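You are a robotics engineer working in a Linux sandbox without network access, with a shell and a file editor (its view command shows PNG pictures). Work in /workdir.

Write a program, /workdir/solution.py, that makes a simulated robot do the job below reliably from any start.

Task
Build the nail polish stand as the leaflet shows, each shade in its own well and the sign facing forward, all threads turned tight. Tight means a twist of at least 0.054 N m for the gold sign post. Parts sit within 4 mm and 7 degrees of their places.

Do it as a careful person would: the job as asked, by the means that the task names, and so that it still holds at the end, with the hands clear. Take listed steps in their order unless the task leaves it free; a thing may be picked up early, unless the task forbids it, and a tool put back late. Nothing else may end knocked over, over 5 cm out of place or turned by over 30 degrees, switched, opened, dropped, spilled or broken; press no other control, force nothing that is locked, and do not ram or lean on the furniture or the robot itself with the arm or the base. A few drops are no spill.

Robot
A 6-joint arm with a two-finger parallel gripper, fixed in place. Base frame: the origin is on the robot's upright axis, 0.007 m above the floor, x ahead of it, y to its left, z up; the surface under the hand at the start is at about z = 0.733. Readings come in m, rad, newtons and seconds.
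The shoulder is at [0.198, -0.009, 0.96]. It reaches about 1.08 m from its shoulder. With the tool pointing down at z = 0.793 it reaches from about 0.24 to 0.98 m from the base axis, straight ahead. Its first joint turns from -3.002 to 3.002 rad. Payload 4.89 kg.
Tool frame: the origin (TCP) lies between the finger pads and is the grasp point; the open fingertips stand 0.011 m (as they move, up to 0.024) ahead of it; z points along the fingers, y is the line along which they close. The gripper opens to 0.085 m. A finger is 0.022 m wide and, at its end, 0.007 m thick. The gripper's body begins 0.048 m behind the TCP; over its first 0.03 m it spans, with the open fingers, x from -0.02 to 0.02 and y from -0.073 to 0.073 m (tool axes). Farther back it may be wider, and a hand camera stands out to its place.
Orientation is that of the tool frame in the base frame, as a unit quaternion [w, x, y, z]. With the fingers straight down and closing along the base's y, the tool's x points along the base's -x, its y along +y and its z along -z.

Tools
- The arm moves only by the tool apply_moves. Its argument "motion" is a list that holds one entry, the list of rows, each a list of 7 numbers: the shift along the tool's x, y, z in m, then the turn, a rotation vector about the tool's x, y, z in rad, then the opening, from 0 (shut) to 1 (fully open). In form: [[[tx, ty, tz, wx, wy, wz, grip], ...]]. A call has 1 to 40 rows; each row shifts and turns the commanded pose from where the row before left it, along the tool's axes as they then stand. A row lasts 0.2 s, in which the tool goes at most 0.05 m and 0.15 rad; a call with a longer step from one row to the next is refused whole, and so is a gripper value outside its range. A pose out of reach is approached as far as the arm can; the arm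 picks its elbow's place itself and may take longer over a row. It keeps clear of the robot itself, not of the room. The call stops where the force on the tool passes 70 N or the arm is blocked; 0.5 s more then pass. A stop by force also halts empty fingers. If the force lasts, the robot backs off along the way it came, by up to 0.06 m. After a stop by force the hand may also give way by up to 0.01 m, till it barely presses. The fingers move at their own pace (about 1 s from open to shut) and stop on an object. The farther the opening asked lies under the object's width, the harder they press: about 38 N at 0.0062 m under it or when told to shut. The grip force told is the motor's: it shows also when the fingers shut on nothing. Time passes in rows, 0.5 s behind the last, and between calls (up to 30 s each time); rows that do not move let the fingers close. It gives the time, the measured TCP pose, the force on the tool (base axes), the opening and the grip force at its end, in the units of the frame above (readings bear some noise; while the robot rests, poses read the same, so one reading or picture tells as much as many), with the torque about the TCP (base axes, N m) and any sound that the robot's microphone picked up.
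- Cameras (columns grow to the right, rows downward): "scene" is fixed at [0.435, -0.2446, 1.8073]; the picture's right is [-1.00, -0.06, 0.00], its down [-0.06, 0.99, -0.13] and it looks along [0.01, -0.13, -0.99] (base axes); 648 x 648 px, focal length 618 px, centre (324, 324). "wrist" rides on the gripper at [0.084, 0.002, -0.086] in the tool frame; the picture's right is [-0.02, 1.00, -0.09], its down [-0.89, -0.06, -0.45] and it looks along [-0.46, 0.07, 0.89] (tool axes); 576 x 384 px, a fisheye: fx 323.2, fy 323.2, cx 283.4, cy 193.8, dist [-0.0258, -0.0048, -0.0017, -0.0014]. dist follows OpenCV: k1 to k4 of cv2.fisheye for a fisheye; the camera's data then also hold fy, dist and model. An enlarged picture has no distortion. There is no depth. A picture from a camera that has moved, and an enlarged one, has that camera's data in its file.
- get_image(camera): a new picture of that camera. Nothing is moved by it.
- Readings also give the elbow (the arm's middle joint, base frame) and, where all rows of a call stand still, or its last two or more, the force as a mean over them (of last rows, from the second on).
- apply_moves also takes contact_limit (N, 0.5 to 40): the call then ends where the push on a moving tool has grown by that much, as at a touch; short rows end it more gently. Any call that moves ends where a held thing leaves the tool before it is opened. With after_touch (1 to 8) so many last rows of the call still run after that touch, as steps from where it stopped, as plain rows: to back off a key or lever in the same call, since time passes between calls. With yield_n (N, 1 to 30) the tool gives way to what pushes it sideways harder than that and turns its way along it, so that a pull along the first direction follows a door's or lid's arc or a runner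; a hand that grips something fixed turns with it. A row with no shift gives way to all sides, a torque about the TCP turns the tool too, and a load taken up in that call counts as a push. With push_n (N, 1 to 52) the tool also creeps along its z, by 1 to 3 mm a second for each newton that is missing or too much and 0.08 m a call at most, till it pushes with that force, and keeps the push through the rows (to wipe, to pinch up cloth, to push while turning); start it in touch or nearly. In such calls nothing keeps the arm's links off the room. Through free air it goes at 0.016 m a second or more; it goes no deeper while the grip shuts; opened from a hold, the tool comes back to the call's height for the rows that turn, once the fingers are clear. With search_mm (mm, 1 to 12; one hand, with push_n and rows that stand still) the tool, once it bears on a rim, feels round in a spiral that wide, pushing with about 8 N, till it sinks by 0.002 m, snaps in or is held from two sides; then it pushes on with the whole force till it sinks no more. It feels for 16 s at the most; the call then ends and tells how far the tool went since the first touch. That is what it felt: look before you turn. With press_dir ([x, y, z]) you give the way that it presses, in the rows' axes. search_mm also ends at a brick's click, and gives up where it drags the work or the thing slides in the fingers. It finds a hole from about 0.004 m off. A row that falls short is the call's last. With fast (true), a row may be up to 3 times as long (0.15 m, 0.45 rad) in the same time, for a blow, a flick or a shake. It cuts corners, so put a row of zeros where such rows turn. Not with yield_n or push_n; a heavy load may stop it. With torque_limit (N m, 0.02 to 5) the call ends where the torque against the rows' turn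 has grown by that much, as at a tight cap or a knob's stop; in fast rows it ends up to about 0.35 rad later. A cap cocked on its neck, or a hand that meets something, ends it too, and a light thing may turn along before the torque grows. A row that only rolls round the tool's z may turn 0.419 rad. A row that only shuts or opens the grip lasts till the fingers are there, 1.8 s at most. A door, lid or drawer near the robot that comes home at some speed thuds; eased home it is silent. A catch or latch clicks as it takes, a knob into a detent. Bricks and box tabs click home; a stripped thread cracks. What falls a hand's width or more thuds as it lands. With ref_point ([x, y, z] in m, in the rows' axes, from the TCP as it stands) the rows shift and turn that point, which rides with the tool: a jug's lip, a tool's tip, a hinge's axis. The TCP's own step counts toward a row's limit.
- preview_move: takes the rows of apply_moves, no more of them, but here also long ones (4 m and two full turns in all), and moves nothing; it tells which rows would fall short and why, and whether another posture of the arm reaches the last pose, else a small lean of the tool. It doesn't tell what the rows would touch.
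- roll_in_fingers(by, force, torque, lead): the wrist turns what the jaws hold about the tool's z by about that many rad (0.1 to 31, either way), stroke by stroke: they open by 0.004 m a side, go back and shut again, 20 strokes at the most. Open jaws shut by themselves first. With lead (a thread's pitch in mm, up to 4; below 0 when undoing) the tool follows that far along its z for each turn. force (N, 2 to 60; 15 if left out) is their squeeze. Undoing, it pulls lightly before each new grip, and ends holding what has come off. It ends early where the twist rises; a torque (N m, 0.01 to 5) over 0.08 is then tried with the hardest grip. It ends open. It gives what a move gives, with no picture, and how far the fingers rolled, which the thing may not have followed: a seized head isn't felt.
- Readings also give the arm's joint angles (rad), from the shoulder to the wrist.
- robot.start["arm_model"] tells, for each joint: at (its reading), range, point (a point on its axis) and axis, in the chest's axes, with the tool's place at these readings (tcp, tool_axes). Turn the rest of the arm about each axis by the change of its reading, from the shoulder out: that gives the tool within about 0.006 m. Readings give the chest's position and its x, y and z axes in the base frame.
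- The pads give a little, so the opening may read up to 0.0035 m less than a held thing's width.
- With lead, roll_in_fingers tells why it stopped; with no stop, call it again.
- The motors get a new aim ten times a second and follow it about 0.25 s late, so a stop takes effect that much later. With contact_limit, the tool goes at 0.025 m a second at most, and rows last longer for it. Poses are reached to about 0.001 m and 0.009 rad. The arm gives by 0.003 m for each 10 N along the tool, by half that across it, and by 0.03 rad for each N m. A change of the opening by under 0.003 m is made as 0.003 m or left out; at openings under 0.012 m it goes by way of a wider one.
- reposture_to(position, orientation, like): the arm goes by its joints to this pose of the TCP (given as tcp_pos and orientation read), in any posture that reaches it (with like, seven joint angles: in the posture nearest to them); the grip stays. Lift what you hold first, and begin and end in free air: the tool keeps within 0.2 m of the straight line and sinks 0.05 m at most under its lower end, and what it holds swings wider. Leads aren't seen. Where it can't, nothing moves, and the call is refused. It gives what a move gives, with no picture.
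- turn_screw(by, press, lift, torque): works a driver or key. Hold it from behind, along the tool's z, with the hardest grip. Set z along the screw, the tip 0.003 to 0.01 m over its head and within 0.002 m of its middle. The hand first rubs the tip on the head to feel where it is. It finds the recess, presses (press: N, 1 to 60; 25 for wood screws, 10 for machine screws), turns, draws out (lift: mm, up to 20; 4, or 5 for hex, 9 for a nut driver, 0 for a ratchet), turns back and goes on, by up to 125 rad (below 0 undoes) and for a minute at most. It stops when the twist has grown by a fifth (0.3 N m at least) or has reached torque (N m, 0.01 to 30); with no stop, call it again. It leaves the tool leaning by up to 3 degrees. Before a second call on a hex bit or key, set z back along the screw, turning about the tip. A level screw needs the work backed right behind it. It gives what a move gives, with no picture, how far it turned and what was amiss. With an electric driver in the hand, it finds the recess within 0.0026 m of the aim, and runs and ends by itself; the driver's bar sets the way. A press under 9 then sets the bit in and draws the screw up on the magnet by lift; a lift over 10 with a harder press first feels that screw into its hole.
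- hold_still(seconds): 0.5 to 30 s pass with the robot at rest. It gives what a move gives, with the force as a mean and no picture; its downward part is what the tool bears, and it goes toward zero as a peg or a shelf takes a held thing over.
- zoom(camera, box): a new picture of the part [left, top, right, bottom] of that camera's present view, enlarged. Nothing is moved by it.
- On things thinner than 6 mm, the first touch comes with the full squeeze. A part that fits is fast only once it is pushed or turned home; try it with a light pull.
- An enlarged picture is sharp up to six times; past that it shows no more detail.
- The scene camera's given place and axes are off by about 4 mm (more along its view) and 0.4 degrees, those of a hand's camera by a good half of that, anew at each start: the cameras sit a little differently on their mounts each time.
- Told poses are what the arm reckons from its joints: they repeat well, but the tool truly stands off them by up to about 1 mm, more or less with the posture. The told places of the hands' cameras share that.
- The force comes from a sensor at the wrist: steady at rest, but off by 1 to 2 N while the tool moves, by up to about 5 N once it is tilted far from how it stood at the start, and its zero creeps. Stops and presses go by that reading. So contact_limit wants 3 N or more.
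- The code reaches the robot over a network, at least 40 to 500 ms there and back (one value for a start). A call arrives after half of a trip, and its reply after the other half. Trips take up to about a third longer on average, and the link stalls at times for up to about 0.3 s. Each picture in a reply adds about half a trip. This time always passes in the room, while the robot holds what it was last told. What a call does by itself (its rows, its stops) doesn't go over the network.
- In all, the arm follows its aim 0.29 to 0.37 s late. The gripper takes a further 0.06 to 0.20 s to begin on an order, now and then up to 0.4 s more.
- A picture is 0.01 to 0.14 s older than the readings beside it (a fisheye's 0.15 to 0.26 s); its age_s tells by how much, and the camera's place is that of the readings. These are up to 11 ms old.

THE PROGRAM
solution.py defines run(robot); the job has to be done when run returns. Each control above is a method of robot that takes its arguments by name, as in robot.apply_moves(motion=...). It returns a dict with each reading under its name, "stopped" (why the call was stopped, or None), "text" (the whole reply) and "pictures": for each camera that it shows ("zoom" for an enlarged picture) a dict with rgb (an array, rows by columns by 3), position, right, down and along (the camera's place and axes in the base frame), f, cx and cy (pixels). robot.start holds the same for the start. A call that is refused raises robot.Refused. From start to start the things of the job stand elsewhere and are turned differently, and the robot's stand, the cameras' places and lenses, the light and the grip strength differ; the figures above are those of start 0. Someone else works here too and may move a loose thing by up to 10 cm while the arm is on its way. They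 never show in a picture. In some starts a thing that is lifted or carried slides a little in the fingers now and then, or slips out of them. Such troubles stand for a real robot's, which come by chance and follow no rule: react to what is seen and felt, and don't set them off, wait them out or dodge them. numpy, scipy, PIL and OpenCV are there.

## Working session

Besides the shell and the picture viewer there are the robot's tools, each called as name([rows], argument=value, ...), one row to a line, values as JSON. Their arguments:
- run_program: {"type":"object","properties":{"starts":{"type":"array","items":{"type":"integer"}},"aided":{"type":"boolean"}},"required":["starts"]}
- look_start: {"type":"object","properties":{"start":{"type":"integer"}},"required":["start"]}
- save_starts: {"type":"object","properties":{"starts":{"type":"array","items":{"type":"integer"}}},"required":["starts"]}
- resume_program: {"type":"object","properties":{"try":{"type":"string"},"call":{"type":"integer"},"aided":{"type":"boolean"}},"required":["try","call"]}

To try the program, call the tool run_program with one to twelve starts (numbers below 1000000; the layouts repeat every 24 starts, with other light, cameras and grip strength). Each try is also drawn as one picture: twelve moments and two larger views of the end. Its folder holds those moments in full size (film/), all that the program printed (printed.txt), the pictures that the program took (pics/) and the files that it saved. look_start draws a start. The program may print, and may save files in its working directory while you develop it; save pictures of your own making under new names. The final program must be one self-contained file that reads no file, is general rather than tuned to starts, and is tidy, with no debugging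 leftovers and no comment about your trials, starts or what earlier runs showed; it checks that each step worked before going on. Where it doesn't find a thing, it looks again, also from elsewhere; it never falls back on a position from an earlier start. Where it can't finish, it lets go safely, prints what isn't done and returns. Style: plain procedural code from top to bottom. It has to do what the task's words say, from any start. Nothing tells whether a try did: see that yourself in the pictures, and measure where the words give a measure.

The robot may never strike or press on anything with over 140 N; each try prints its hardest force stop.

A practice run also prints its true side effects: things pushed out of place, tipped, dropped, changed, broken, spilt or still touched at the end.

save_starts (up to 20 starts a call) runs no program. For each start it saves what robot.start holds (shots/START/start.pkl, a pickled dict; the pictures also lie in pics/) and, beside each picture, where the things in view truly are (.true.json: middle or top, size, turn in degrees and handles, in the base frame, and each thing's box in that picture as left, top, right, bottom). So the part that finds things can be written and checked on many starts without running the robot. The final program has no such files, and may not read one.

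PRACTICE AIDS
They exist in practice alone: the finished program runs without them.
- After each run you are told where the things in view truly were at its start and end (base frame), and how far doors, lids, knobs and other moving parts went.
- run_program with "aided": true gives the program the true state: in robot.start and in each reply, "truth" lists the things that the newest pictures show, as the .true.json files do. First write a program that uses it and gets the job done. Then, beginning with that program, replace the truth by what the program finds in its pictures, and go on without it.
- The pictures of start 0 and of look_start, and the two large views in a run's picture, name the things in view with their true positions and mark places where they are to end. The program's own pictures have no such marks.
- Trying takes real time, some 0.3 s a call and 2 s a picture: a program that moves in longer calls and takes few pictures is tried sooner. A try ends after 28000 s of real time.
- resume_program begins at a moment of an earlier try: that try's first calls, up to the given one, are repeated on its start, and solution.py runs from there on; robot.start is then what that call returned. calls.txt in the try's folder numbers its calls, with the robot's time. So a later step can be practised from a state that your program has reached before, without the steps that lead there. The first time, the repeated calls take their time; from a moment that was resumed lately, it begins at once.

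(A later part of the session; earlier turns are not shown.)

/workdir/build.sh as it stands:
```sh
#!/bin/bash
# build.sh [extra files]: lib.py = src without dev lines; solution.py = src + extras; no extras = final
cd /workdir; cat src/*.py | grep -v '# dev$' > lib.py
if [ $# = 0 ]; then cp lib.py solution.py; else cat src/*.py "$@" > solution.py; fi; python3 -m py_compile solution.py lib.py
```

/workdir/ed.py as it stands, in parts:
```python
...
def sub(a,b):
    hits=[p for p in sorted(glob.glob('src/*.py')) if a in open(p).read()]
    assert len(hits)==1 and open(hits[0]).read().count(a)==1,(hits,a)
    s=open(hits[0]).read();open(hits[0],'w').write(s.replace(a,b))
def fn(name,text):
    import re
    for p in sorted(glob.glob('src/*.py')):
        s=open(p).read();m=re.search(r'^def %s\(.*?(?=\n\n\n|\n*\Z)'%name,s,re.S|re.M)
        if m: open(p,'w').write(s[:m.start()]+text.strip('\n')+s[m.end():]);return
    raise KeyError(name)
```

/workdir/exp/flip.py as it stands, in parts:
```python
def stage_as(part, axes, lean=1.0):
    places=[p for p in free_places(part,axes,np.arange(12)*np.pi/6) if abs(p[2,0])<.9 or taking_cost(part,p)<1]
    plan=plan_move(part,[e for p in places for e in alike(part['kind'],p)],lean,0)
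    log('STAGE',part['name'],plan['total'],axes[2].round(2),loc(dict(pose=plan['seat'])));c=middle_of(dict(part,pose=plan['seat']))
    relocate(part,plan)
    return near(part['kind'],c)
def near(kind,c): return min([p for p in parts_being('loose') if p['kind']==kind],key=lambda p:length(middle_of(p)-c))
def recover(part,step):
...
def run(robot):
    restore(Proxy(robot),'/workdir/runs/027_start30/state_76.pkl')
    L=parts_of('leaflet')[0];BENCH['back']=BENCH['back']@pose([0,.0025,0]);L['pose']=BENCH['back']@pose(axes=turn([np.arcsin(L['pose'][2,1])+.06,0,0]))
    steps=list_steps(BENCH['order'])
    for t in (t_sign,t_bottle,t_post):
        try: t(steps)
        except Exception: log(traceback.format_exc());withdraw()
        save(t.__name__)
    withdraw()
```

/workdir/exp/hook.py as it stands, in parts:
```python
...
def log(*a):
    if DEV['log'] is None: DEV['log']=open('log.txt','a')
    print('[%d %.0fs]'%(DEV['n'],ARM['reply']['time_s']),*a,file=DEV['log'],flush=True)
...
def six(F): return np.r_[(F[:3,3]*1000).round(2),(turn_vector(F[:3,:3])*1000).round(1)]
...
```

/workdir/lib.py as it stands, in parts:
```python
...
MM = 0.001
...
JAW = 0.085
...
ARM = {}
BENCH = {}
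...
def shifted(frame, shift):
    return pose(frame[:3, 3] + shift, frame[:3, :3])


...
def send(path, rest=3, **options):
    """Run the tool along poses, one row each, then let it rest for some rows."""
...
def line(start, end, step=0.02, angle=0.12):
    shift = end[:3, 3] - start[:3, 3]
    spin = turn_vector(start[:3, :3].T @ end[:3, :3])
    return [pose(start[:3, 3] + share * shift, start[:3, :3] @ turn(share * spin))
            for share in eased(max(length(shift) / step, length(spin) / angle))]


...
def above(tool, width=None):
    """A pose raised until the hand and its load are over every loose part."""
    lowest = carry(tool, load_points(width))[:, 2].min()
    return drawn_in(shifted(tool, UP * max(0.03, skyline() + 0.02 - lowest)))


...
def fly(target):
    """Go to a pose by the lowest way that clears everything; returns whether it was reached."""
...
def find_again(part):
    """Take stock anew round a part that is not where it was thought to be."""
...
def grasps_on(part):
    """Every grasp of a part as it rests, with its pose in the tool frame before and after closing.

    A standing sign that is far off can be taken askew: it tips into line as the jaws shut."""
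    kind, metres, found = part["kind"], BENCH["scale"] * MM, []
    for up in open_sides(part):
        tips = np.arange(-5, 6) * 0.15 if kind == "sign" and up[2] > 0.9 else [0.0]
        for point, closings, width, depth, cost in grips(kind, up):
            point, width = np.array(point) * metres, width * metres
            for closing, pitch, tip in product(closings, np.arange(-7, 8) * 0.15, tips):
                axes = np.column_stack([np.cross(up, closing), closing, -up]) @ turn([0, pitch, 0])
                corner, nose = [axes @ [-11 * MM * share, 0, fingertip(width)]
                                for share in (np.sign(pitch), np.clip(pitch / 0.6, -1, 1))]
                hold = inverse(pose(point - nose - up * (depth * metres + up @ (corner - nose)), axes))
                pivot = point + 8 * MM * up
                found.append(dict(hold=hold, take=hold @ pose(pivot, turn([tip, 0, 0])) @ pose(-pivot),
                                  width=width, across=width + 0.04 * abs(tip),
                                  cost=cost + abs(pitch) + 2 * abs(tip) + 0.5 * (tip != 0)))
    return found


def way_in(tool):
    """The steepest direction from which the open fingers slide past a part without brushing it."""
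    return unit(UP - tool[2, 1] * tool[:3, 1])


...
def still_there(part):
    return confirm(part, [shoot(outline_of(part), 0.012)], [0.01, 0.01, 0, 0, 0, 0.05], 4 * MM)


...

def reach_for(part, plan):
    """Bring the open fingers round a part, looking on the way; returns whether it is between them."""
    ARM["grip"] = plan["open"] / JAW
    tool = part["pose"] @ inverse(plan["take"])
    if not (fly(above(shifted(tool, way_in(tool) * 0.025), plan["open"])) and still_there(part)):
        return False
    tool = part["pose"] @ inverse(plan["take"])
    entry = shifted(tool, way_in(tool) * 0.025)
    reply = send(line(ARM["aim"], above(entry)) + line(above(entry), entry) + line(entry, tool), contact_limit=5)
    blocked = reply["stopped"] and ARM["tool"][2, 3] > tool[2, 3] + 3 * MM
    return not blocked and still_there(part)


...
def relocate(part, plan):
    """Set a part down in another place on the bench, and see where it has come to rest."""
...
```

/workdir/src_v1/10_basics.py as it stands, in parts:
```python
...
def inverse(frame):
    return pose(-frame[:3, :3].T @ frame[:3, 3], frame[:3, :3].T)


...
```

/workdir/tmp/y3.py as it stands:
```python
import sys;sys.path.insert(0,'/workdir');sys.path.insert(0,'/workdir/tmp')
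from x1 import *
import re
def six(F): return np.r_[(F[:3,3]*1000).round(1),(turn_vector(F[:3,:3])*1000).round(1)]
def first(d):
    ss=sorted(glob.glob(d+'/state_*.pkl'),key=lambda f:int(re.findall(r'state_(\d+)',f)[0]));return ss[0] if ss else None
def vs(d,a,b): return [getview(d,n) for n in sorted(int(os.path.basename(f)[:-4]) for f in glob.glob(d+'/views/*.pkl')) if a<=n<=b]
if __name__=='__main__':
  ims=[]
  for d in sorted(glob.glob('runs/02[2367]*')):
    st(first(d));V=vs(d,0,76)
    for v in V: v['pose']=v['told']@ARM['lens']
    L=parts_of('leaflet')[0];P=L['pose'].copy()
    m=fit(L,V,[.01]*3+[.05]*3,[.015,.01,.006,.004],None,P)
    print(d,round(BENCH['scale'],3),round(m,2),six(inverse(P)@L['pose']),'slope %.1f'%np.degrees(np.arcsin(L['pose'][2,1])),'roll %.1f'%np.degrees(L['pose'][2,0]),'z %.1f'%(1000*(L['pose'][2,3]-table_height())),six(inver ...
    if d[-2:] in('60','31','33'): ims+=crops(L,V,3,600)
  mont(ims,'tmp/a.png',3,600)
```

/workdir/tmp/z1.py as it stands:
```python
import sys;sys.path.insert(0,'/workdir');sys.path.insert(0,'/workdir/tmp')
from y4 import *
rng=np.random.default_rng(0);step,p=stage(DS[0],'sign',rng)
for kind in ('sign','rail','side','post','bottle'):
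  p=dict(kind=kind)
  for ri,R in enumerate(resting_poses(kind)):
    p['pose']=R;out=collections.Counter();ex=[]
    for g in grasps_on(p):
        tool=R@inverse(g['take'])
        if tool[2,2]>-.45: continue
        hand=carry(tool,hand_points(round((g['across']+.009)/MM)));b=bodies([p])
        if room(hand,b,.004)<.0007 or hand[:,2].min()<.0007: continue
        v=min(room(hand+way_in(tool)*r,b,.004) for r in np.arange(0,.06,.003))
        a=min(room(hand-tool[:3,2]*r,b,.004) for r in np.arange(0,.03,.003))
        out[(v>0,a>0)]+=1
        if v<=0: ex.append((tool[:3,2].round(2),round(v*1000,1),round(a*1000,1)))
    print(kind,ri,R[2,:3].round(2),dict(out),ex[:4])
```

```bash
cd /workdir && export OMP_NUM_THREADS=1 OPENBLAS_NUM_THREADS=1 && cat ed.py && cat > tmp/q1.py <<'E'
from ed import *
sub('''                                  width=width, across=width + 0.04 * abs(tip),
''','''                                  width=width, across=width + 0.04 * abs(tip), under=kind == "sign" and up[2] < -0.9,
''')
fn('reach_for','''def approach(part, plan):
    """The last poses on the way to a grasp: from above, or along the fingers to get under an overhang."""
    tool = part["pose"] @ inverse(plan["take"])
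    entry = shifted(tool, 0.025 * (-tool[:3, 2] if plan.get("under") else way_in(tool)))
    return above(entry, plan["open"]), entry, tool


def reach_for(part, plan):
    """Bring the open fingers round a part, looking on the way; returns whether it is between them."""
    ARM["grip"] = plan["open"] / JAW
    if not (fly(approach(part, plan)[0]) and still_there(part)):
        return False
    over, entry, tool = approach(part, plan)
    reply = send(line(ARM["aim"], over) + line(over, entry) + line(entry, tool), contact_limit=5)
    if reply["stopped"]: log("  touched", six(inverse(tool) @ ARM["tool"]), reply["wrist_force"])  # dev
    blocked = reply["stopped"] and ARM["tool"][2, 3] > tool[2, 3] + 3 * MM
    return not blocked and still_there(part)
''')
E
PYTHONPATH=. python3 tmp/q1.py && sed -i 's/a=min(room(hand-tool\[:3,2\]\*r,b,.004) for r in np.arange(0,.03,.003))/a=min([room(hand-tool[:3,2]*r,b,.004) for r in np.arange(0,.03,.003)]+[room(hand-tool[:3,2]*.025+UP*r,b,.004) for r in np.arange(0,.06,.003)])/' tmp/z1.py && ./build.sh exp/hook.py && python3 tmp/z1.py | grep "sign 3"
python3 - <<'E'
s=open('/workdir/exp/flip.py').read()
s=s.replace("""    relocate(part,plan)
    return near(part['kind'],c)""","""    relocate(part,plan)
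    if any(q is part for q in BENCH['parts']): find_again(part)
    return near(part['kind'],c)""")
s=s.replace("for t in (t_sign,t_bottle,t_post):","for t in (t_sign,t_post):")
open('/workdir/exp/flip.py','w').write(s)
E
./build.sh exp/hook.py exp/flip.py
```

```text
import os,glob;os.chdir('/workdir')
def sub(a,b):
    hits=[p for p in sorted(glob.glob('src/*.py')) if a in open(p).read()]
    assert len(hits)==1 and open(hits[0]).read().count(a)==1,(hits,a)
    s=open(hits[0]).read();open(hits[0],'w').write(s.replace(a,b))
def fn(name,text):
    import re
    for p in sorted(glob.glob('src/*.py')):
        s=open(p).read();m=re.search(r'^def %s\(.*?(?=\n\n\n|\n*\Z)'%name,s,re.S|re.M)
        if m: open(p,'w').write(s[:m.start()]+text.strip('\n')+s[m.end():]);return
    raise KeyError(name)
sign 3 [-0.   -0.89 -0.46] {(True, True): 72, (np.False_, np.True_): 16} [(array([ 0.  ,  0.71, -0.7 ]), np.float64(-1.9), np.float64(1.3)), (array([ 0. ,  0.6, -0.8]), np.float64(-1.8), np.float64(2.4)), (array([ 0.  ,  0.47, -0.88]), np.float64(-1.8), np.float64(3.0)), (array([ 0.  ,  0.34, -0.94]), np.float64(-1.8), np.float64(1.3))]
```

resume_program(try="027_start30", call=76)

```text
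start 30: the program ran to its end; ended at 866 s after 218 calls; force stops 0; side effects: none; picture: runs/030_start30/film.png
truly, at the start (base frame, m): pink stepped side middle [0.183, -0.548, 0.808], turned -89.0 degrees; pink stepped side middle [0.184, -0.603, 0.808], turned -89.0 degrees; cream bottle rail middle [0.161, -0.352, 0.766], turned 3.0 degrees; cream bottle rail middle [0.157, -0.418, 0.766], turned 1.0 degrees; cream bottle rail middle [0.146, -0.5, 0.766], turned 175.0 degrees; red nail polish middle [0.501, -0.334, 0.793], turned 144.0 degrees; orange nail polish middle [0.686, -0.583, 0.793], turned -167.0 degrees; yellow nail polish middle [0.578, -0.5, 0.793], turned -148.0 degrees; pink nail polish middle [0.565, -0.321, 0.793], turned -157.0 degrees; green nail polish middle [0.732, -0.431, 0.793], turned -145.0 degrees; teal nail polish middle [0.652, -0.544, 0.793], turned -42.0 degrees; blue nail polish middle [0.74, -0.345, 0.793], turned 9.0 degrees; purple nail polish middle [0.537, -0.361, 0.793], turned -28.0 degrees; white nail polish middle [0.373, -0.325, 0.793], turned -94.0 degrees; grey nail polish middle [0.371, -0.364, 0.793], turned 110.0 degrees; brown nail polish middle [0.46, -0.295, 0.78], turned -164.0 degrees
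truly, at the end (base frame, m): pink stepped side middle [0.183, -0.548, 0.808], turned -89.0 degrees; pink stepped side middle [0.184, -0.603, 0.808], turned -89.0 degrees; cream bottle rail middle [0.161, -0.352, 0.766], turned 3.0 degrees; cream bottle rail middle [0.157, -0.418, 0.766], turned 1.0 degrees; cream bottle rail middle [0.146, -0.5, 0.766], turned 175.0 degrees; red nail polish middle [0.501, -0.334, 0.793], turned 144.0 degrees; orange nail polish middle [0.686, -0.583, 0.793], turned -167.0 degrees; yellow nail polish middle [0.575, -0.495, 0.793], turned -147.0 degrees; pink nail polish middle [0.565, -0.321, 0.793], turned -157.0 degrees; green nail polish middle [0.732, -0.431, 0.793], turned -145.0 degrees; teal nail polish middle [0.652, -0.544, 0.793], turned -42.0 degrees; blue nail polish middle [0.74, -0.345, 0.793], turned 9.0 degrees; purple nail polish middle [0.537, -0.361, 0.793], turned -28.0 degrees; white nail polish middle [0.373, -0.325, 0.793], turned -94.0 degrees; grey nail polish middle [0.371, -0.364, 0.793], turned 110.0 degrees; brown nail polish middle [0.46, -0.295, 0.78], turned -164.0 degrees
```

```bash
cd /workdir && grep -n "RECOVER\|STAGE\|shut\|touched\|LAY\|ROLL\|rolled\|bears\|FIT\|Error\|thud\|FLY" runs/030_start30/log.txt | cut -c1-220 | head -50
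```

```text
1:[76 166s] STAGE sign 0.6379428041742348 [-0.   -0.81  0.58] [-7.9 14.1  6.1]
4:[81 186s]   shut 0.0048 0.0045642675135749875 [-0.6, -0.4, 0.5]
14:[101 241s] RECOVER sign 0 [  8.9 -16.1  16.4] [ 0.   -0.92 -0.39] relocate 6.771964355563878 0.75
17:[106 269s]   shut 0.0153 0.015149483662078682 [-2.1, -0.4, -0.4]
25:[125 319s] RECOVER sign 1 [-12.   17.5  18.1] [ 0.   -0.89 -0.46] relocate 3.4043515311663 0.30770838085005386
28:[130 340s]   shut 0.0153 0.015149483662078682 [-2.7, -1.8, -0.9]
36:[149 392s] RECOVER sign 2 [-198.     3.5   -3.6] [-0.    1.    0.01] relocate 6.688287302793663 0.17954682941863512
39:[154 412s]   shut 0.0153 0.015149483662078682 [-0.7, -0.6, -0.1]
43:[167 446s] RECOVER sign 3 [-197.9    3.4   -3.6] [-0.    1.    0.01] relocate 6.7184956187828755 0.2095279034841281
46:[172 466s]   shut 0.0153 0.015149483662078682 [-0.8, -1.3, -0.7]
52:[182 493s] RECOVER sign 4 [-44.3  22.6  11.7] [-0.  1.  0.] relocate 4.240531858480682 1.1256428213696035
55:[187 513s]   shut 0.0153 0.015149483662078682 [-0.2, -0.9, -0.2]
61:[196 538s] RECOVER sign 5 [ -1.1 -18.7   0. ] [-0.  0.  1.] fit 0.0865894991649662 0.009541730612181165
63:[196 538s] STAGE post 0.6010806674397057 [0.   0.98 0.22] [-102.6  -71.6    6.5]
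66:[201 553s]   shut 0.0135 0.013498578391211134 [-0.7, -1.5, -1.3]
76:[221 605s] LAY 1.2536702750588882
79:[226 628s]   shut 0.0135 0.013498578391211134 [-0.6, -1.0, -1.4]
85:[235 653s] ROLL [ 38.8 214.6 -20.3] 8.21456691227418 [ 0.003  -0.0268 -0.    ]
88:[240 671s]   bears [-0.5, -1.6, -1.2] [-1.24 -1.38  4.29  1.6  -4.2  -3.5 ]
89:[241 676s]   rolled [-1.3, -0.6, 4.7] [-28.53  -1.17   4.09   3.1   -5.5   -3.5 ]
95:[258 754s] ROLL [ 37.9 228.3 -20.9] 8.214583935160677 [ 0.003  -0.0268  0.    ]
98:[263 772s]   bears [-0.6, -0.5, -0.3] [-1.05 -0.7   3.68 -2.7  -3.   -0.6 ]
99:[264 777s]   rolled [-1.2, -0.6, 4.1] [-28.59  -0.92   3.78  -1.2   -4.3   -0.6 ]
106:[287 846s] RECOVER post 0 [124.3 258.5 -27.7] [-0. -0.  1.] fit 0.001138170928691637 0.0
109:[293 863s] FIT False
```

View /workdir/runs/030_start30/film.png

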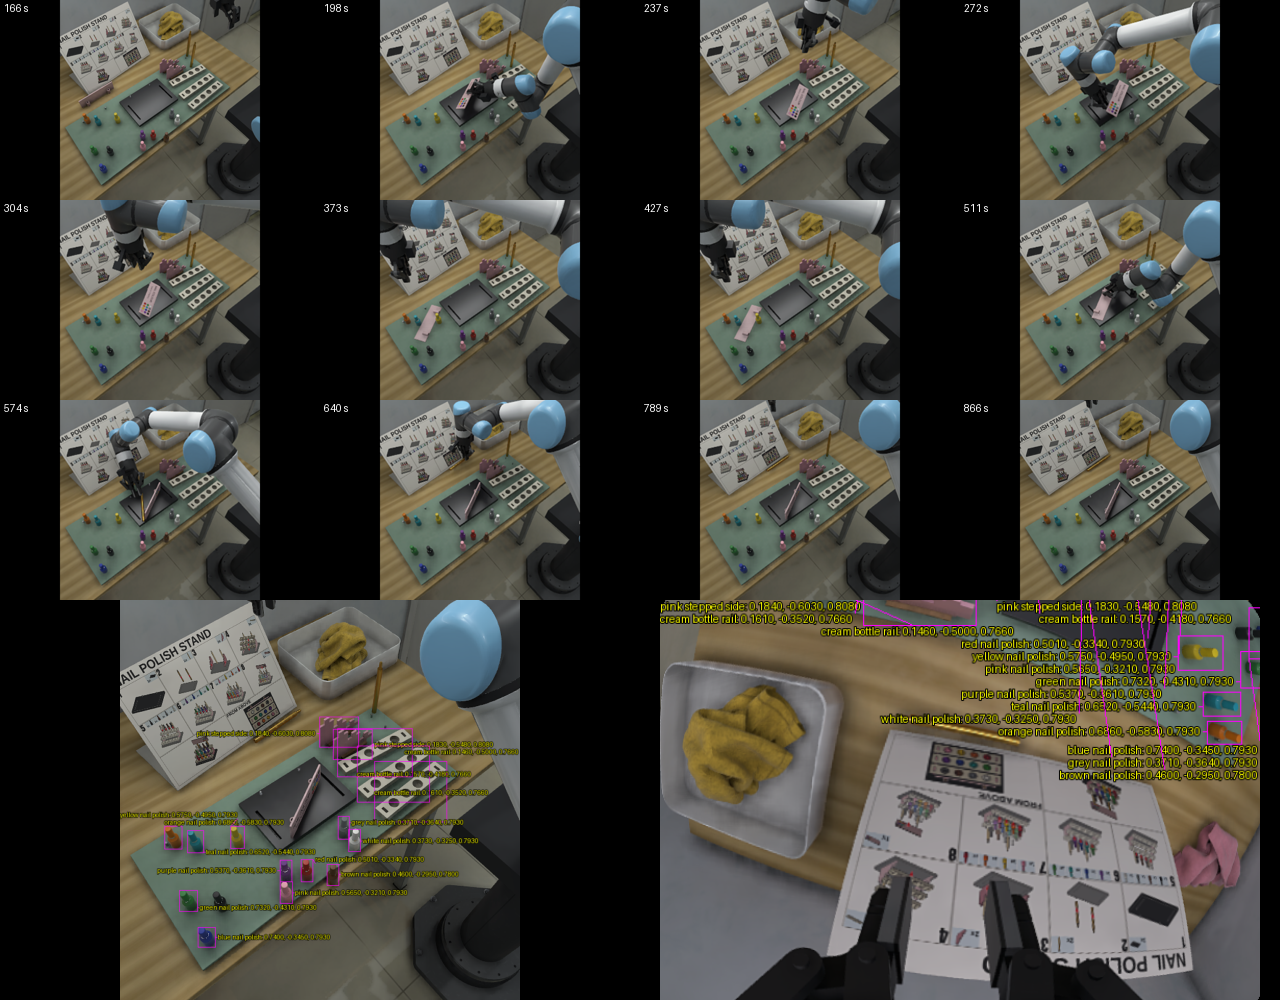

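```bash
cd /workdir && sed -n '36,52p;85,112p' runs/030_start30/log.txt | cut -c1-200; cat src/55_detect.py; cat tmp/y6.py tmp/y7.py
```

```text
[149 392s] RECOVER sign 2 [-198.     3.5   -3.6] [-0.    1.    0.01] relocate 6.688287302793663 0.17954682941863512
[151 400s]   glance sign 151 0.84 [ 0.06 -0.    0.11 -0.    0.1   0.  ]
[153 409s]   glance sign 153 0.83 [-0.01  0.   -0.54 -0.    1.5   0.  ]
[154 412s]   shut 0.0153 0.015149483662078682 [-0.7, -0.6, -0.1]
[155 412s] apply_moves {} wrist_force: [-0.8, -1.4, -1.0]|ft_torque: [0.21, -0.09, -0.02]|grip_width: 0.0|stopped in row 8: the held thing left the tool; the commanded pose is now the measured one
[157 420s] FIND AGAIN sign [-197.7    3.1   17.7]
[167 446s]   below [0.8, 0.8, 0.8, 0.8]
[167 446s] RECOVER sign 3 [-197.9    3.4   -3.6] [-0.    1.    0.01] relocate 6.7184956187828755 0.2095279034841281
[169 454s]   glance sign 169 0.82 [ 0.2   0.   -0.12  0.   -0.1  -0.  ]
[171 463s]   glance sign 171 0.85 [-0.22  0.01 -0.51  0.   -0.4  -0.  ]
[172 466s]   shut 0.0153 0.015149483662078682 [-0.8, -1.3, -0.7]
[174 469s]   hold 174 0.88 [-0.52 -0.36  0.45  1.2  -0.    1.2 ] 0.0153
[174 469s]   level 0.177 0 25
[177 481s]   hold 177 0.8 [ 0.13 -0.01 -0.14 -2.   -0.   -0.1 ] 0.0153
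[179 487s]     pressed [ 0.51  0.52 -0.88 -0.6   0.9   0.9 ] [-0.6, -0.5, -0.4] True
[182 493s]   glance sign 182 0.82 [ 0.63  0.   -0.1  -0.   -0.9  -0.  ]
[182 493s] RECOVER sign 4 [-44.3  22.6  11.7] [-0.  1.  0.] relocate 4.240531858480682 1.1256428213696035
[235 653s] ROLL [ 38.8 214.6 -20.3] 8.21456691227418 [ 0.003  -0.0268 -0.    ]
[237 658s]   glance post 237 0.83 [ 0.02 -0.    0.46 -0.   -1.3   0.  ]
[239 668s]   glance post 239 0.58 [-0.61 -0.   -1.08 -0.   -0.5   0.  ]
[240 671s]   bears [-0.5, -1.6, -1.2] [-1.24 -1.38  4.29  1.6  -4.2  -3.5 ]
[241 676s]   rolled [-1.3, -0.6, 4.7] [-28.53  -1.17   4.09   3.1   -5.5   -3.5 ]
[242 681s] FIND AGAIN post [ 38.2 214.  -20.3]
[252 706s]   below [0.57]
[252 706s]   spot post 1 [0.59, 0.47, 0.47]
[258 754s]   closer 0.92 [ 37.9 228.3 -21.3]
[258 754s]   found post 0.92 [ 37.9 228.3 -21.3] [ 0.281  -0.7367  0.7514] [0. 1. 0.]
[258 754s] ROLL [ 37.9 228.3 -20.9] 8.214583935160677 [ 0.003  -0.0268  0.    ]
[260 760s]   glance post 260 0.87 [-0.2  -0.    0.26 -0.   -0.4  -0.  ]
[262 769s]   glance post 262 0.67 [-0.33  0.   -0.72 -0.   -0.7  -0.  ]
[263 772s]   bears [-0.6, -0.5, -0.3] [-1.05 -0.7   3.68 -2.7  -3.   -0.6 ]
[264 777s]   rolled [-1.2, -0.6, 4.1] [-28.59  -0.92   3.78  -1.2   -4.3   -0.6 ]
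[265 782s] FIND AGAIN post [ 37.5 227.8 -20.9]
[275 807s]   below [0.48]
[275 807s]   spot post 1 [0.59, 0.42, 0.4]
[281 828s]   closer 0.58 [ 36.1 247.1 -17. ]
[287 846s]   closer 0.63 [124.3 258.5 -27. ]
[287 846s]   found post 0.63 [124.3 258.5 -27. ] [ 0.2804 -0.7585  0.8317] [-0. -0.  1.]
[287 846s] RECOVER post 0 [124.3 258.5 -27.7] [-0. -0.  1.] fit 0.001138170928691637 0.0
[289 852s]   glance post 289 0.65 [ 1.35 -0.04  0.    0.   -0.    0.1 ]
[291 857s]   glance post 291 0.46 [ 1.45 -2.5   0.   -0.   -0.    0.  ]
[293 863s] FIT False
[293 863s] SAVE t_post real 771 cpu 112


# ---------------------------------------------------------- finding the parts

CELL, LAYER = 2 * MM, 4 * MM
SURE = 0.6


def resting(kind, axes):
    """The pose of a part, turned like this, that rests on level ground round the origin."""
    points = BENCH["edges"][kind][:, 0] @ axes.T
    middle = (points.min(axis=0) + points.max(axis=0)) / 2
    return pose([-middle[0], -middle[1], -points[:, 2].min()], axes)


def resting_poses(kind):
    """The ways in which a part can rest, upright first."""
    quarter = np.pi / 2
    lean = np.arctan2(size("socket_r") - size("sign_back"), size("sign_h") - size("socket_h"))
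    turns = dict(bottle=[[quarter, 0, 0]], post=[[quarter, 0, 0]],
                 side=[[0, quarter, 0], [0, -quarter, 0]],
                 rail=[[quarter, 0, 0], [2 * quarter, 0, 0], [0, quarter, 0], [-quarter, 0, 0], [0, -quarter, 0]],
                 sign=[[quarter, 0, 0], [-quarter, 0, 0], [-quarter - lean, 0, 0]])[kind]
    return [resting(kind, turn(vector)) for vector in [[0, 0, 0]] + turns]


def propped_poses(kind):
    """The ways in which a part can be left on top of others, or propped on them with its lowest point down."""
    points = BENCH["edges"][kind][:, 0]
    arms = points[::9] - middle_of(dict(kind=kind, pose=np.eye(4)))
    ups = unit(np.random.default_rng(0).normal(size=(3000, 3)))
    if kind in ROUND:
        ups = unit(np.column_stack([0 * ups[:, 0], np.abs(ups[:, 1]), ups[:, 2]]))
    poses = [shifted(rest, UP * lift) for rest in resting_poses(kind) for lift in np.arange(-0.01, 0.17, 0.01)]
    while len(ups):
        axes = turn(swing(ups[0], UP))
        foot = axes @ points[(points @ ups[0]).argmin()]
        poses += [pose(UP * lift - foot, axes) for lift in ((-0.01, 0, 0.01, 0.02) if kind in ROUND else (0,))]
        ups = ups[np.abs((ups - ups[0]) @ arms.T).max(axis=1) > 9 * MM]
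    return poses


def edge_votes(view, frame, known):
    """Per pixel, the five terms of a quadratic form that is large along the edge seen there."""
    rgb = cv2.GaussianBlur(view["rgb"], (0, 0), 1.0)
    field = ((np.gradient(rgb, axis=1) + 1j * np.gradient(rgb, axis=0)) ** 2).sum(axis=-1)
    field = field / (np.abs(field) + (0.025 * (rgb.mean(axis=-1) + 30)) ** 2)
    fresh = np.ones(field.shape, np.uint8)
    for part in known:
        edges = visible_edges(part, view)
        stroke = edges["along"] * 1.75 * MM / edges["metres"][:, None]
        strokes = np.stack([edges["pixels"] - stroke, edges["pixels"] + stroke], axis=1)
        cv2.polylines(fresh, list(np.rint(strokes).astype(np.int32)), False, 0, 7)
    field = ndimage.gaussian_filter(field * fresh, 1.3)[::2, ::2]
    rows, columns = 2 * np.indices(field.shape)
    ray = unit(np.dstack([columns - view["centre"][0], rows - view["centre"][1], 0 * rows + view["f"]]))
    angle = np.angle(field) / 2
    across = unit(np.cross(ray, np.dstack([-np.sin(angle), np.cos(angle), 0 * angle])))
    axes = view["pose"][:3, :3].T @ frame[:3, :3]
    along, across = np.cross(across, ray) @ axes, across @ axes
    terms = [np.abs(field) * (along[..., i] * along[..., j] - across[..., i] * across[..., j])
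             for i, j in ((0, 0), (1, 1), (0, 1), (0, 2), (1, 2))]
    free = np.ones(field.shape, np.uint8)
    for box, half, _ in zip(*view["hand"]):
        pixels, seen = project(view, carry(box, np.array(list(product((-1, 1), repeat=3))) * (half + MM)))
        if seen.any():
            cv2.fillConvexPoly(free, cv2.convexHull(np.rint(pixels / 2).astype(np.int32)), 0)
    return (np.dstack(terms + [free]) * free[..., None]).astype(np.float32)


def edge_volume(views, low, high, known):
    """The views' mean edge votes in cells over a piece of the table (corners in the mat's frame)."""
    frame = BENCH["mat"] @ pose([*low, table_height() - BENCH["mat"][2, 3]])
    columns, rows = np.ceil((np.array(high) - low) / CELL).astype(int)
    votes = [edge_votes(view, frame, known) for view in views]
    cells = np.zeros((round(0.21 / LAYER), rows, columns, 5), np.float32)
    for layer in range(len(cells)):
        total = np.zeros((rows, columns, 6), np.float32)
        for view, vote in zip(views, votes):
            seen = inverse(view["pose"]) @ frame @ pose(UP * layer * LAYER)
            lens = [[view["f"], 0, view["centre"][0]], [0, view["f"], view["centre"][1]], [0, 0, 2]]
            total += cv2.warpPerspective(vote, lens @ (seen[:3, [0, 1, 3]] * [CELL, CELL, 1]),
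                                         (columns, rows), flags=cv2.INTER_LINEAR | cv2.WARP_INVERSE_MAP)
        cells[layer] = total[..., :5] / np.maximum(total[..., 5:] + 1, 4)
    return frame, cells


def pattern_of(samples, count):
    """A random choice of edge samples, as points and tangents, that favours rare directions."""
    rarity = 1 / (((samples[:, 1] @ samples[::7, 1].T) ** 2).mean(axis=1) + 0.05)
    samples = np.random.default_rng(0).choice(samples, count, p=rarity / rarity.sum())
    return samples[:, 0], samples[:, 1]


def forms_of(tangents):
    """The weights with which edges in these directions gather a cell's votes."""
    x, y, z = np.moveaxis(tangents, -1, 0).astype(np.float32)
    return np.stack([x * x - z * z, y * y - z * z, 2 * x * y, 2 * x * z, 2 * y * z] * (1 + z * z), axis=-1)


def likely_places(volume, kind, rest, count):
    """Candidates for a part that rests like this, where its pattern gathers the most votes."""
    frame, cells = volume
    shown = [facing_edges(dict(kind=kind, pose=rest), np.array([np.cos(angle), np.sin(angle), 1.5]))[0]
             for angle in np.arange(12) * np.pi / 6 + 0.1]
    points, tangents = pattern_of(BENCH["edges"][kind][np.concatenate(shown)], 400)
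    points, tangents = carry(rest, points), tangents @ rest[:3, :3].T
    spun = kind in ROUND and rest[2, 2] > 0.9
    stride, radius = (1 if spun else 2), np.linalg.norm(points[:, :2], axis=1).max()
    yaws = np.array([0.0]) if spun else np.arange(0, 2 * np.pi, 2 * CELL / radius)
    spots = np.indices(cells.shape[1:3])[::-1, ::stride, ::stride].reshape(2, -1).T
    floors = ground(frame[:3, 3] + CELL * spots @ frame[:3, :2].T) - frame[2, 3]
    strides = np.array([1, cells.shape[2], cells.shape[1] * cells.shape[2]])
    origins, flat = np.column_stack([spots, np.rint(floors / LAYER)]).astype(int) @ strides, cells.reshape(-1, 5)
    found = []
    for yaw in yaws:
        offsets = np.rint(points @ turn(UP * yaw).T / [CELL, CELL, LAYER]).astype(int) @ strides
        forms = forms_of(tangents @ turn(UP * yaw).T)
        kept, scores = np.arange(len(spots)), np.zeros(len(spots), np.float32)
        for index, (offset, form) in enumerate(zip(offsets, forms)):
            scores += flat.take(origins[kept] + offset, axis=0, mode="clip") @ form
            if index in ((100, 200) if spun else (20, 50, 100)):
                best = np.argpartition(-scores, len(kept) // 8)[:len(kept) // 8 + 1]
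                kept, scores = kept[best], scores[best]
        found.append(np.column_stack([scores / len(forms), spots[kept] * CELL, floors[kept], 0 * kept + yaw]))
    found, places = np.concatenate(found), []
    while len(found) and len(places) < count:
        score, x, y, z, yaw = found[found[:, 0].argmax()]
        places.append(dict(kind=kind, name=kind, state="loose", score=score,
                           pose=frame @ level_pose([x, y, z], yaw) @ rest))
        found = found[(np.hypot(found[:, 1] - x, found[:, 2] - y) > 0.015 + radius / 8)
                      | ((np.abs(wrap(found[:, 4] - yaw)) > 2) & (kind != "rail"))]
    return places


def clashes(part, parts):
    """Whether a part would share its room with any of these, or with the table."""
    lattice = np.indices((5, 5, 5)).reshape(3, -1).T * 0.32 - 0.64
    frames, halves, _ = body_of(part)
    inner = np.concatenate([carry(frame, lattice * half) for frame, half in zip(frames, halves)])
    sunk = table_height() - outline_of(part)[:, 2].min()
    return sunk > 5 * MM or (distances(bodies(parts), inner) < 0).mean() > 0.1


def best_apart(candidates, known, count):
    """The best matching candidates that have room beside each other and the known parts.

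    Upside down a part hides its holes and so matches more easily; that is held against it."""
    chosen = []
    for part in sorted(candidates, key=lambda part: 0.1 * (part["pose"][2, 2] < -0.9) - part["match"]):
        if len(chosen) < count and part["match"] > 0.3 and not clashes(part, known + chosen):
            chosen.append(part)
    return chosen


def spot(kind, count, views, low, high, known):
    """The likeliest parts of a kind that the views show in a piece of the table, and two spares.

    A flat part matches fairly well even the wrong way up, so more is asked of it before the search ends."""
    volume, others, candidates = edge_volume(views, low, high, known), bodies(known), []
    rests = resting_poses(kind)
    for rest in rests + [shifted(rest, UP * 0.01) for rest in rests]:
        for part in likely_places(volume, kind, rest, (count if rest is rests[0] else 1) + 4):
            settle(part, views, others)
            candidates.append(part)
        chosen = best_apart(candidates, known, count + 2)
        if sum(part["match"] > (SURE if kind in ROUND else 0.72) for part in chosen) >= count:
            return chosen
    propped = [part for rest in propped_poses(kind) for part in likely_places(volume, kind, rest, 3)
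               if not clashes(part, known)]
    tried = []
    for part in sorted(propped, key=lambda part: -part["score"]):
        middle = middle_of(part)
        if len(tried) < 60 and sum(length(middle - other) < 0.04 for other in tried) < 6:
            tried.append(middle)
            part["match"] = fit(part, views, [0.01] * 3 + [0.15] * 3, [0.012, 0.008, 0.005, 0.003, 0.0025],
                                others, pose(middle))
            candidates += [part] * (part["match"] > SURE)
    return best_apart(candidates, known, count + 2)
import sys;sys.path.insert(0,'/workdir');sys.path.insert(0,'/workdir/tmp')
from y3 import *
d,kind,a,b=sys.argv[1],sys.argv[2],int(sys.argv[3]),int(sys.argv[4])
st(first(d));V=vs(d,a,b)
BENCH['parts']=V[-1]['parts'];BENCH['plate']=parts_of('plate')[0]
c=np.mean([bp(v,288,288,BENCH['mat'][2,3]) for v in V],0);x,y,_=carry(inverse(BENCH['mat']),c)
ba=lib.best_apart;ALL=[]
def ba2(c,k,n): ALL[:]=c;return ba(c,k,n)
lib.best_apart=ba2
t=time.time();ch=spot(kind,1,V,np.array([x-.25,y-.25]),np.array([x+.25,y+.25]),BENCH['parts']);print(len(V),time.time()-t)
def info(p): return round(p['match'],2),(carry(inverse(BENCH['mat']),middle_of(p))*1000).round(1),p['pose'][2,:3].round(2),bool(clashes(p,BENCH['parts']))
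for p in sorted(ALL,key=lambda p:-p['match'])[:6]: print(*info(p))
for p in ch: settle(p,V,bodies(BENCH['parts']),5);print('chosen',*info(p))
mont(crops(ch[0],V,3,500),'tmp/a.png',3,500)
import sys;sys.path.insert(0,'/workdir');sys.path.insert(0,'/workdir/tmp')
from y3 import *
d,kind=sys.argv[1:3];ims=[]
for n in sys.argv[3:]:
    v=getview(d,int(n));build_shapes(v['scale']);ims.append(draw(v,[p for p in v['parts'] if p['kind']==kind],z=2))
mont(ims,'tmp/a.png',min(len(ims),2),900)
```

```bash
cd /workdir && cat src/45_fit.py src/60_shades.py
```

```text
# ------------------------------------------------- fitting shapes to pictures

def facing_edges(part, eye):
    """Which samples of the part's outline and sharp creases face an eye, and which are outline."""
    edges = BENCH["edges"][part["kind"]]
    sight = unit(carry(inverse(part["pose"]), eye) - edges[:, 0])
    facing = np.einsum("nk,njk->nj", sight, edges[:, 2:])
    outline = (facing[:, 0] > 0) != (facing[:, 1] > 0)
    crease = (facing.min(axis=1) > 0.12) & ((edges[:, 2] * edges[:, 3]).sum(axis=1) < 0.1)
    chosen = np.flatnonzero((outline | crease) & (np.abs((sight * edges[:, 1]).sum(axis=1)) < 0.97))
    return chosen[~hidden(body_of(part), carry(part["pose"], edges[chosen, 0]), eye, -0.6 * MM)], outline


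def visible_edges(part, view, others=None):
    """The part's edge samples that a view can show, with their pixels and directions."""
    edges, frame, eye = BENCH["edges"][part["kind"]], part["pose"], view["pose"][:3, 3]
    chosen, outline = facing_edges(part, eye)
    points = carry(frame, edges[chosen, 0])
    pixels, seen = project(view, points)
    if others is not None:
        seen &= ~hidden(others, points + 2 * MM * unit(eye - points), eye, 0.5 * MM)
    seen &= ~hidden(view["hand"], points, eye, MM)
    edges, points, pixels = edges[chosen[seen]], points[seen], pixels[seen]
    along = unit(project(view, points + MM * edges[:, 1] @ frame[:3, :3].T)[0] - pixels)
    normal = along[:, ::-1] * [1, -1]
    outward = project(view, points + MM * (edges[:, 2] + edges[:, 3]) @ frame[:3, :3].T)[0] - pixels
    normal *= np.where((normal * outward).sum(axis=1) < 0, -1, 1)[:, None]
    return dict(view=view, local=edges[:, 0], pixels=pixels, along=along, normal=normal,
                outline=outline[chosen[seen]],
                metres=(points - eye) @ view["pose"][:3, 2] / view["f"])


def seek_edges(found, reach):
    """Add the three clearest picture edges across each sample, with their worth."""
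    span = int(np.clip(reach / np.median(found["metres"]), 4, 70))
    ticks = np.arange(-span - 4, span + 5)
    spots = (found["pixels"][:, None, None] + found["normal"][:, None, None] * ticks[:, None, None]
             + found["along"][:, None, None] * np.array([-2.4, -1.2, 0, 1.2, 2.4])[:, None])
    profile = sample(found["view"]["rgb"], spots).mean(axis=2)
    slope = np.linalg.norm(ndimage.gaussian_filter1d(profile, 0.8, axis=1, order=1), axis=-1)
    before, here, after = slope[:, 3:-5], slope[:, 4:-4], slope[:, 5:-3]
    contrast = here / (profile[:, 4:-4].mean(axis=-1) + 30)
    worth = np.where((here > before) & (here >= after), contrast ** 2 / (contrast ** 2 + 0.05 ** 2), 0)
    offset = ticks[4:-4] + 0.5 * (after - before) / np.maximum(2 * here - before - after, 1e-6)
    best = np.argsort(-worth * (1 - 0.3 * np.abs(ticks[4:-4]) / span), axis=1)[:, :3]
    found.update(offsets=np.take_along_axis(offset, best, 1), worth=np.take_along_axis(worth, best, 1))
    return found


def edge_errors(found, frame, spread, grow=1.0):
    """Per sample: its place, its distance from the likeliest edge, that one's gradient, a weight."""
    view, points = found["view"], carry(frame, found["local"] * grow)
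    pixels = project(view, points)[0]
    moved = ((pixels - found["pixels"]) * found["normal"]).sum(axis=1)
    misses = (moved[:, None] - found["offsets"]) * found["metres"][:, None]
    spread = np.maximum(spread, 0.7 * found["metres"])[:, None]
    weights = found["worth"] / (1 + (misses / spread) ** 2) ** 2
    pick = np.arange(len(points)), weights.argmax(axis=1)
    lean = ((pixels - view["centre"]) * found["normal"]).sum(axis=1) / view["f"]
    gradient = np.column_stack([found["normal"], -lean]) @ view["pose"][:3, :3].T
    return points, misses[pick], gradient, weights[pick]


def gather_edges(part, views, others, reach):
    middles = body_of(part)[0][:, :3, 3]
    found = [visible_edges(part, view, others) for view in views if project(view, middles)[1].any()]
    return [seek_edges(each, reach) for each in found if len(each["local"]) > 5]


def match(found, frame):
    """The share of samples that lie on a picture edge, in the directions where it is least."""
    faint = [dict(each, worth=each["worth"] / (0.09 + 0.91 * each["worth"])) for each in found]
    _, _, gradient, weights = joined([edge_errors(each, frame, 1.5 * MM) for each in faint])
    shares = eigvalsh(gradient.T * weights @ gradient, gradient.T @ gradient + 1e-6 * np.eye(3))
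    return float(shares[:2].mean() * len(weights) / (len(weights) + 6))


def fit(part, views, freedom, reaches, others=None, about=None):
    """Move a part onto its edges in the views; returns how well they match, 0 to 1.

    freedom gives the likely error of its pose (three shifts, three turns) in the
    frame about, which by default is level and at the part's origin."""
    about = pose(part["pose"][:3, 3]) if about is None else about
    first, change = inverse(about) @ part["pose"], np.zeros(6)
    stiffness = np.diag((MM / np.maximum(freedom, 1e-7)) ** 2)
    for reach in reaches:
        found = gather_edges(part, views, others, reach)
        if not found:
            return 0.0
        for spread in reach * np.array([0.8, 0.6, 0.45, 0.35, 0.3]):
            points, misses, gradient, weights = joined(
                [edge_errors(each, part["pose"], spread) for each in found])
            gradient = gradient @ about[:3, :3]
            arms = carry(inverse(about), points) - change[:3]
            slopes = np.hstack([gradient, np.cross(arms, gradient)])
            change -= np.linalg.solve(slopes.T * weights @ slopes + stiffness,
                                      slopes.T @ (weights * misses) + stiffness @ change)
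            part["pose"] = about @ pose(change[:3], turn(change[3:])) @ first
    return match(found, part["pose"])


def settle(part, views, others, leans=1):
    """Fit a loose part, letting it lean only where the pictures clearly say so.

    leans is the number of first guesses at how it may lean."""
    part["pose"] = shifted(part["pose"], UP * max(0, table_height() - outline_of(part)[:, 2].min()))
    middle, first = pose(middle_of(part)), part["pose"]
    part["match"] = fit(part, views, [0.01, 0.01, 0.002, 0, 0, 0.1], [0.008, 0.004, 0.0025], others, middle)
    for lean in 0.1 * np.array([[0, 0], [1, 0], [-1, 0], [0, 1], [0, -1]])[:leans] @ first[:3, :2].T:
        if part["match"] < 0.8:
            leaning = dict(part, pose=middle @ pose(axes=turn(lean)) @ inverse(middle) @ first)
            leaning["match"] = fit(leaning, views, [0.01] * 3 + [0.1] * 3,
                                   [0.014, 0.01, 0.006, 0.004, 0.0025][2 * lean.any():], others, middle)
            if leaning["match"] > part["match"] + 0.08:
                part.update(leaning)
    if part["kind"] in ROUND and part["pose"][2, 2] < 0.75:
        part["pose"] = part["pose"] @ level_pose([0, 0, 0], heading(part["pose"][2]) - np.pi / 2)
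    return part["match"]


def fit_lens(parts, views, reaches):
    """Solve for the kit's size and the hand camera's true mounting along with the parts' places."""
    likely = [0.05] + [0.004] * 3 + [0.008] * 3 + [0.01, 0.01, 0.01, 0.1] * len(parts)
    stiffness = np.diag((MM / np.array(likely)) ** 2)
    for reach in reaches:
        found, grow = [gather_edges(part, views, bodies(parts, part), reach) for part in parts], 1.0
        for spread in reach * np.array([0.8, 0.6, 0.45, 0.35, 0.3]):
            known = np.r_[BENCH["scale"] * grow - 1, ARM["lens"][:3, 3],
                          turn_vector(ARM["lens"][:3, :3]), np.zeros(4 * len(parts))]
            matrix, pull = stiffness.copy(), stiffness @ known
            for index, part in enumerate(parts):
                columns = np.r_[0:7, 7 + 4 * index:11 + 4 * index]
                for each in found[index]:
                    points, misses, gradient, weights = edge_errors(each, part["pose"], spread, grow)
                    arms, camera = points - part["pose"][:3, 3], each["view"]["pose"]
                    local = gradient @ camera[:3, :3]
                    slopes = np.column_stack([(arms * gradient).sum(axis=1), -local,
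                                              -np.cross(carry(inverse(camera), points), local),
                                              gradient, np.cross(arms, gradient)[:, 2]])
                    matrix[np.ix_(columns, columns)] += slopes.T * weights @ slopes
                    pull[columns] += slopes.T @ (weights * misses)
            step = -np.linalg.solve(matrix, pull)
            grow *= 1 + step[0]
            ARM["lens"] = ARM["lens"] @ pose(step[1:4], turn(step[4:7]))
            for part, move in zip(parts, step[7:].reshape(-1, 4)):
                part["pose"] = pose(part["pose"][:3, 3] + move[:3], turn(UP * move[3]) @ part["pose"][:3, :3])
            for view in views:
                view["pose"] = view["told"] @ ARM["lens"]
        build_shapes(BENCH["scale"] * grow)


# -------------------------------------------------------------------- shades

SHADES = dict(white=(109, 112, 120), grey=(63, 66, 75), black=(28, 29, 32), brown=(52, 37, 31),
              red=(85, 28, 33), orange=(103, 57, 25), yellow=(106, 94, 28), pink=(113, 79, 95),
              green=(32, 69, 39), teal=(27, 79, 88), blue=(30, 41, 95), purple=(60, 35, 86))


def name_shades(colours):
    """The names of twelve colours, one of each shade, and their mean misfit."""
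    def balanced(values):
        logs = np.log(np.array(values, float) + 8)
        logs -= logs.mean(axis=0)
        logs -= 0.4 * logs.mean(axis=1, keepdims=True)
        return logs / (logs.std() + 1e-6)

    misfit = np.linalg.norm(balanced(colours)[:, None] - balanced(list(SHADES.values())), axis=-1)
    rows, columns = linear_sum_assignment(misfit ** 2)
    return [list(SHADES)[column] for column in columns], misfit[rows, columns].mean()


def colour_of(bottle, views):
    """Median colour of the top of a bottle's cap in the views that show it."""
    points = carry(bottle["pose"], np.outer(size("top_h") - np.arange(1, 5) * MM, UP))
    samples = [np.zeros((0, 3))]
    for view in views:
        pixels, seen = project(view, points)
        screens = joined([bodies(BENCH["parts"], bottle), view["hand"]])
        samples.append(sample(view["rgb"], pixels)[seen & ~hidden(screens, points, view["pose"][:3, 3], MM)])
    samples = np.concatenate(samples)
    return np.median(samples, axis=0) if len(samples) else np.zeros(3)


def well_place(row, column):
    """Where a well lies over the plate; rows count from the front, columns from the left."""
    return [(column - 1.5) * size("well_pitch"), size("slot_y") + (row - 1) * size("step_l")]


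def read_key(view):
    """The shades in the leaflet's view from above, row by row from the front left.

    Returns their misfit, their names and the pixels of the panel's corners."""
    grey = cv2.GaussianBlur(view["rgb"].mean(axis=-1), (0, 0), 0.8)
    paper = cv2.dilate(cv2.medianBlur(grey, 5), np.ones((41, 41), np.uint8))
    plate = oblong(size("plate_x"), size("plate_y"))
    discs = np.array([well_place(row, column) for row in range(3) for column in range(4)])
    discs = discs[:, None] + (np.indices((9, 9)).reshape(2, -1).T - 4) * 2 * MM
    best = (np.inf, None, None)
    for contour in cv2.findContours((grey < 0.45 * paper).astype(np.uint8), cv2.RETR_LIST,
                                    cv2.CHAIN_APPROX_SIMPLE)[0]:
        hull = cv2.convexHull(contour)
        corners = cv2.approxPolyDP(hull, 0.025 * cv2.arcLength(hull, True), True)[:, 0]
        if len(corners) != 4 or cv2.contourArea(hull) < 3000:
            continue
        rays = rays_through(view, corners) @ BENCH["mat"][:3, :3]
        flat = rays[:, :2] / -rays[:, 2:]
        corners = corners[np.argsort([heading(corner) for corner in flat - flat.mean(axis=0)])]
        warp = cv2.getPerspectiveTransform(plate.astype(np.float32), corners.astype(np.float32))
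        names, misfit = name_shades(np.median(sample(view["rgb"], cv2.perspectiveTransform(discs, warp)), axis=1))
        if misfit < best[0]:
            best = (misfit, names, corners)
    return best
```

```bash
cd /workdir && export OMP_NUM_THREADS=1 OPENBLAS_NUM_THREADS=1 && ls runs/030_start30/views | sort -n | tail -16 | tr '\n' ' '; python3 tmp/y7.py runs/030_start30 post 277 279 281 283 285 291
```

```text
258.pkl 260.pkl 262.pkl 267.pkl 269.pkl 271.pkl 273.pkl 275.pkl 277.pkl 279.pkl 281.pkl 283.pkl 285.pkl 287.pkl 289.pkl 291.pkl 
```

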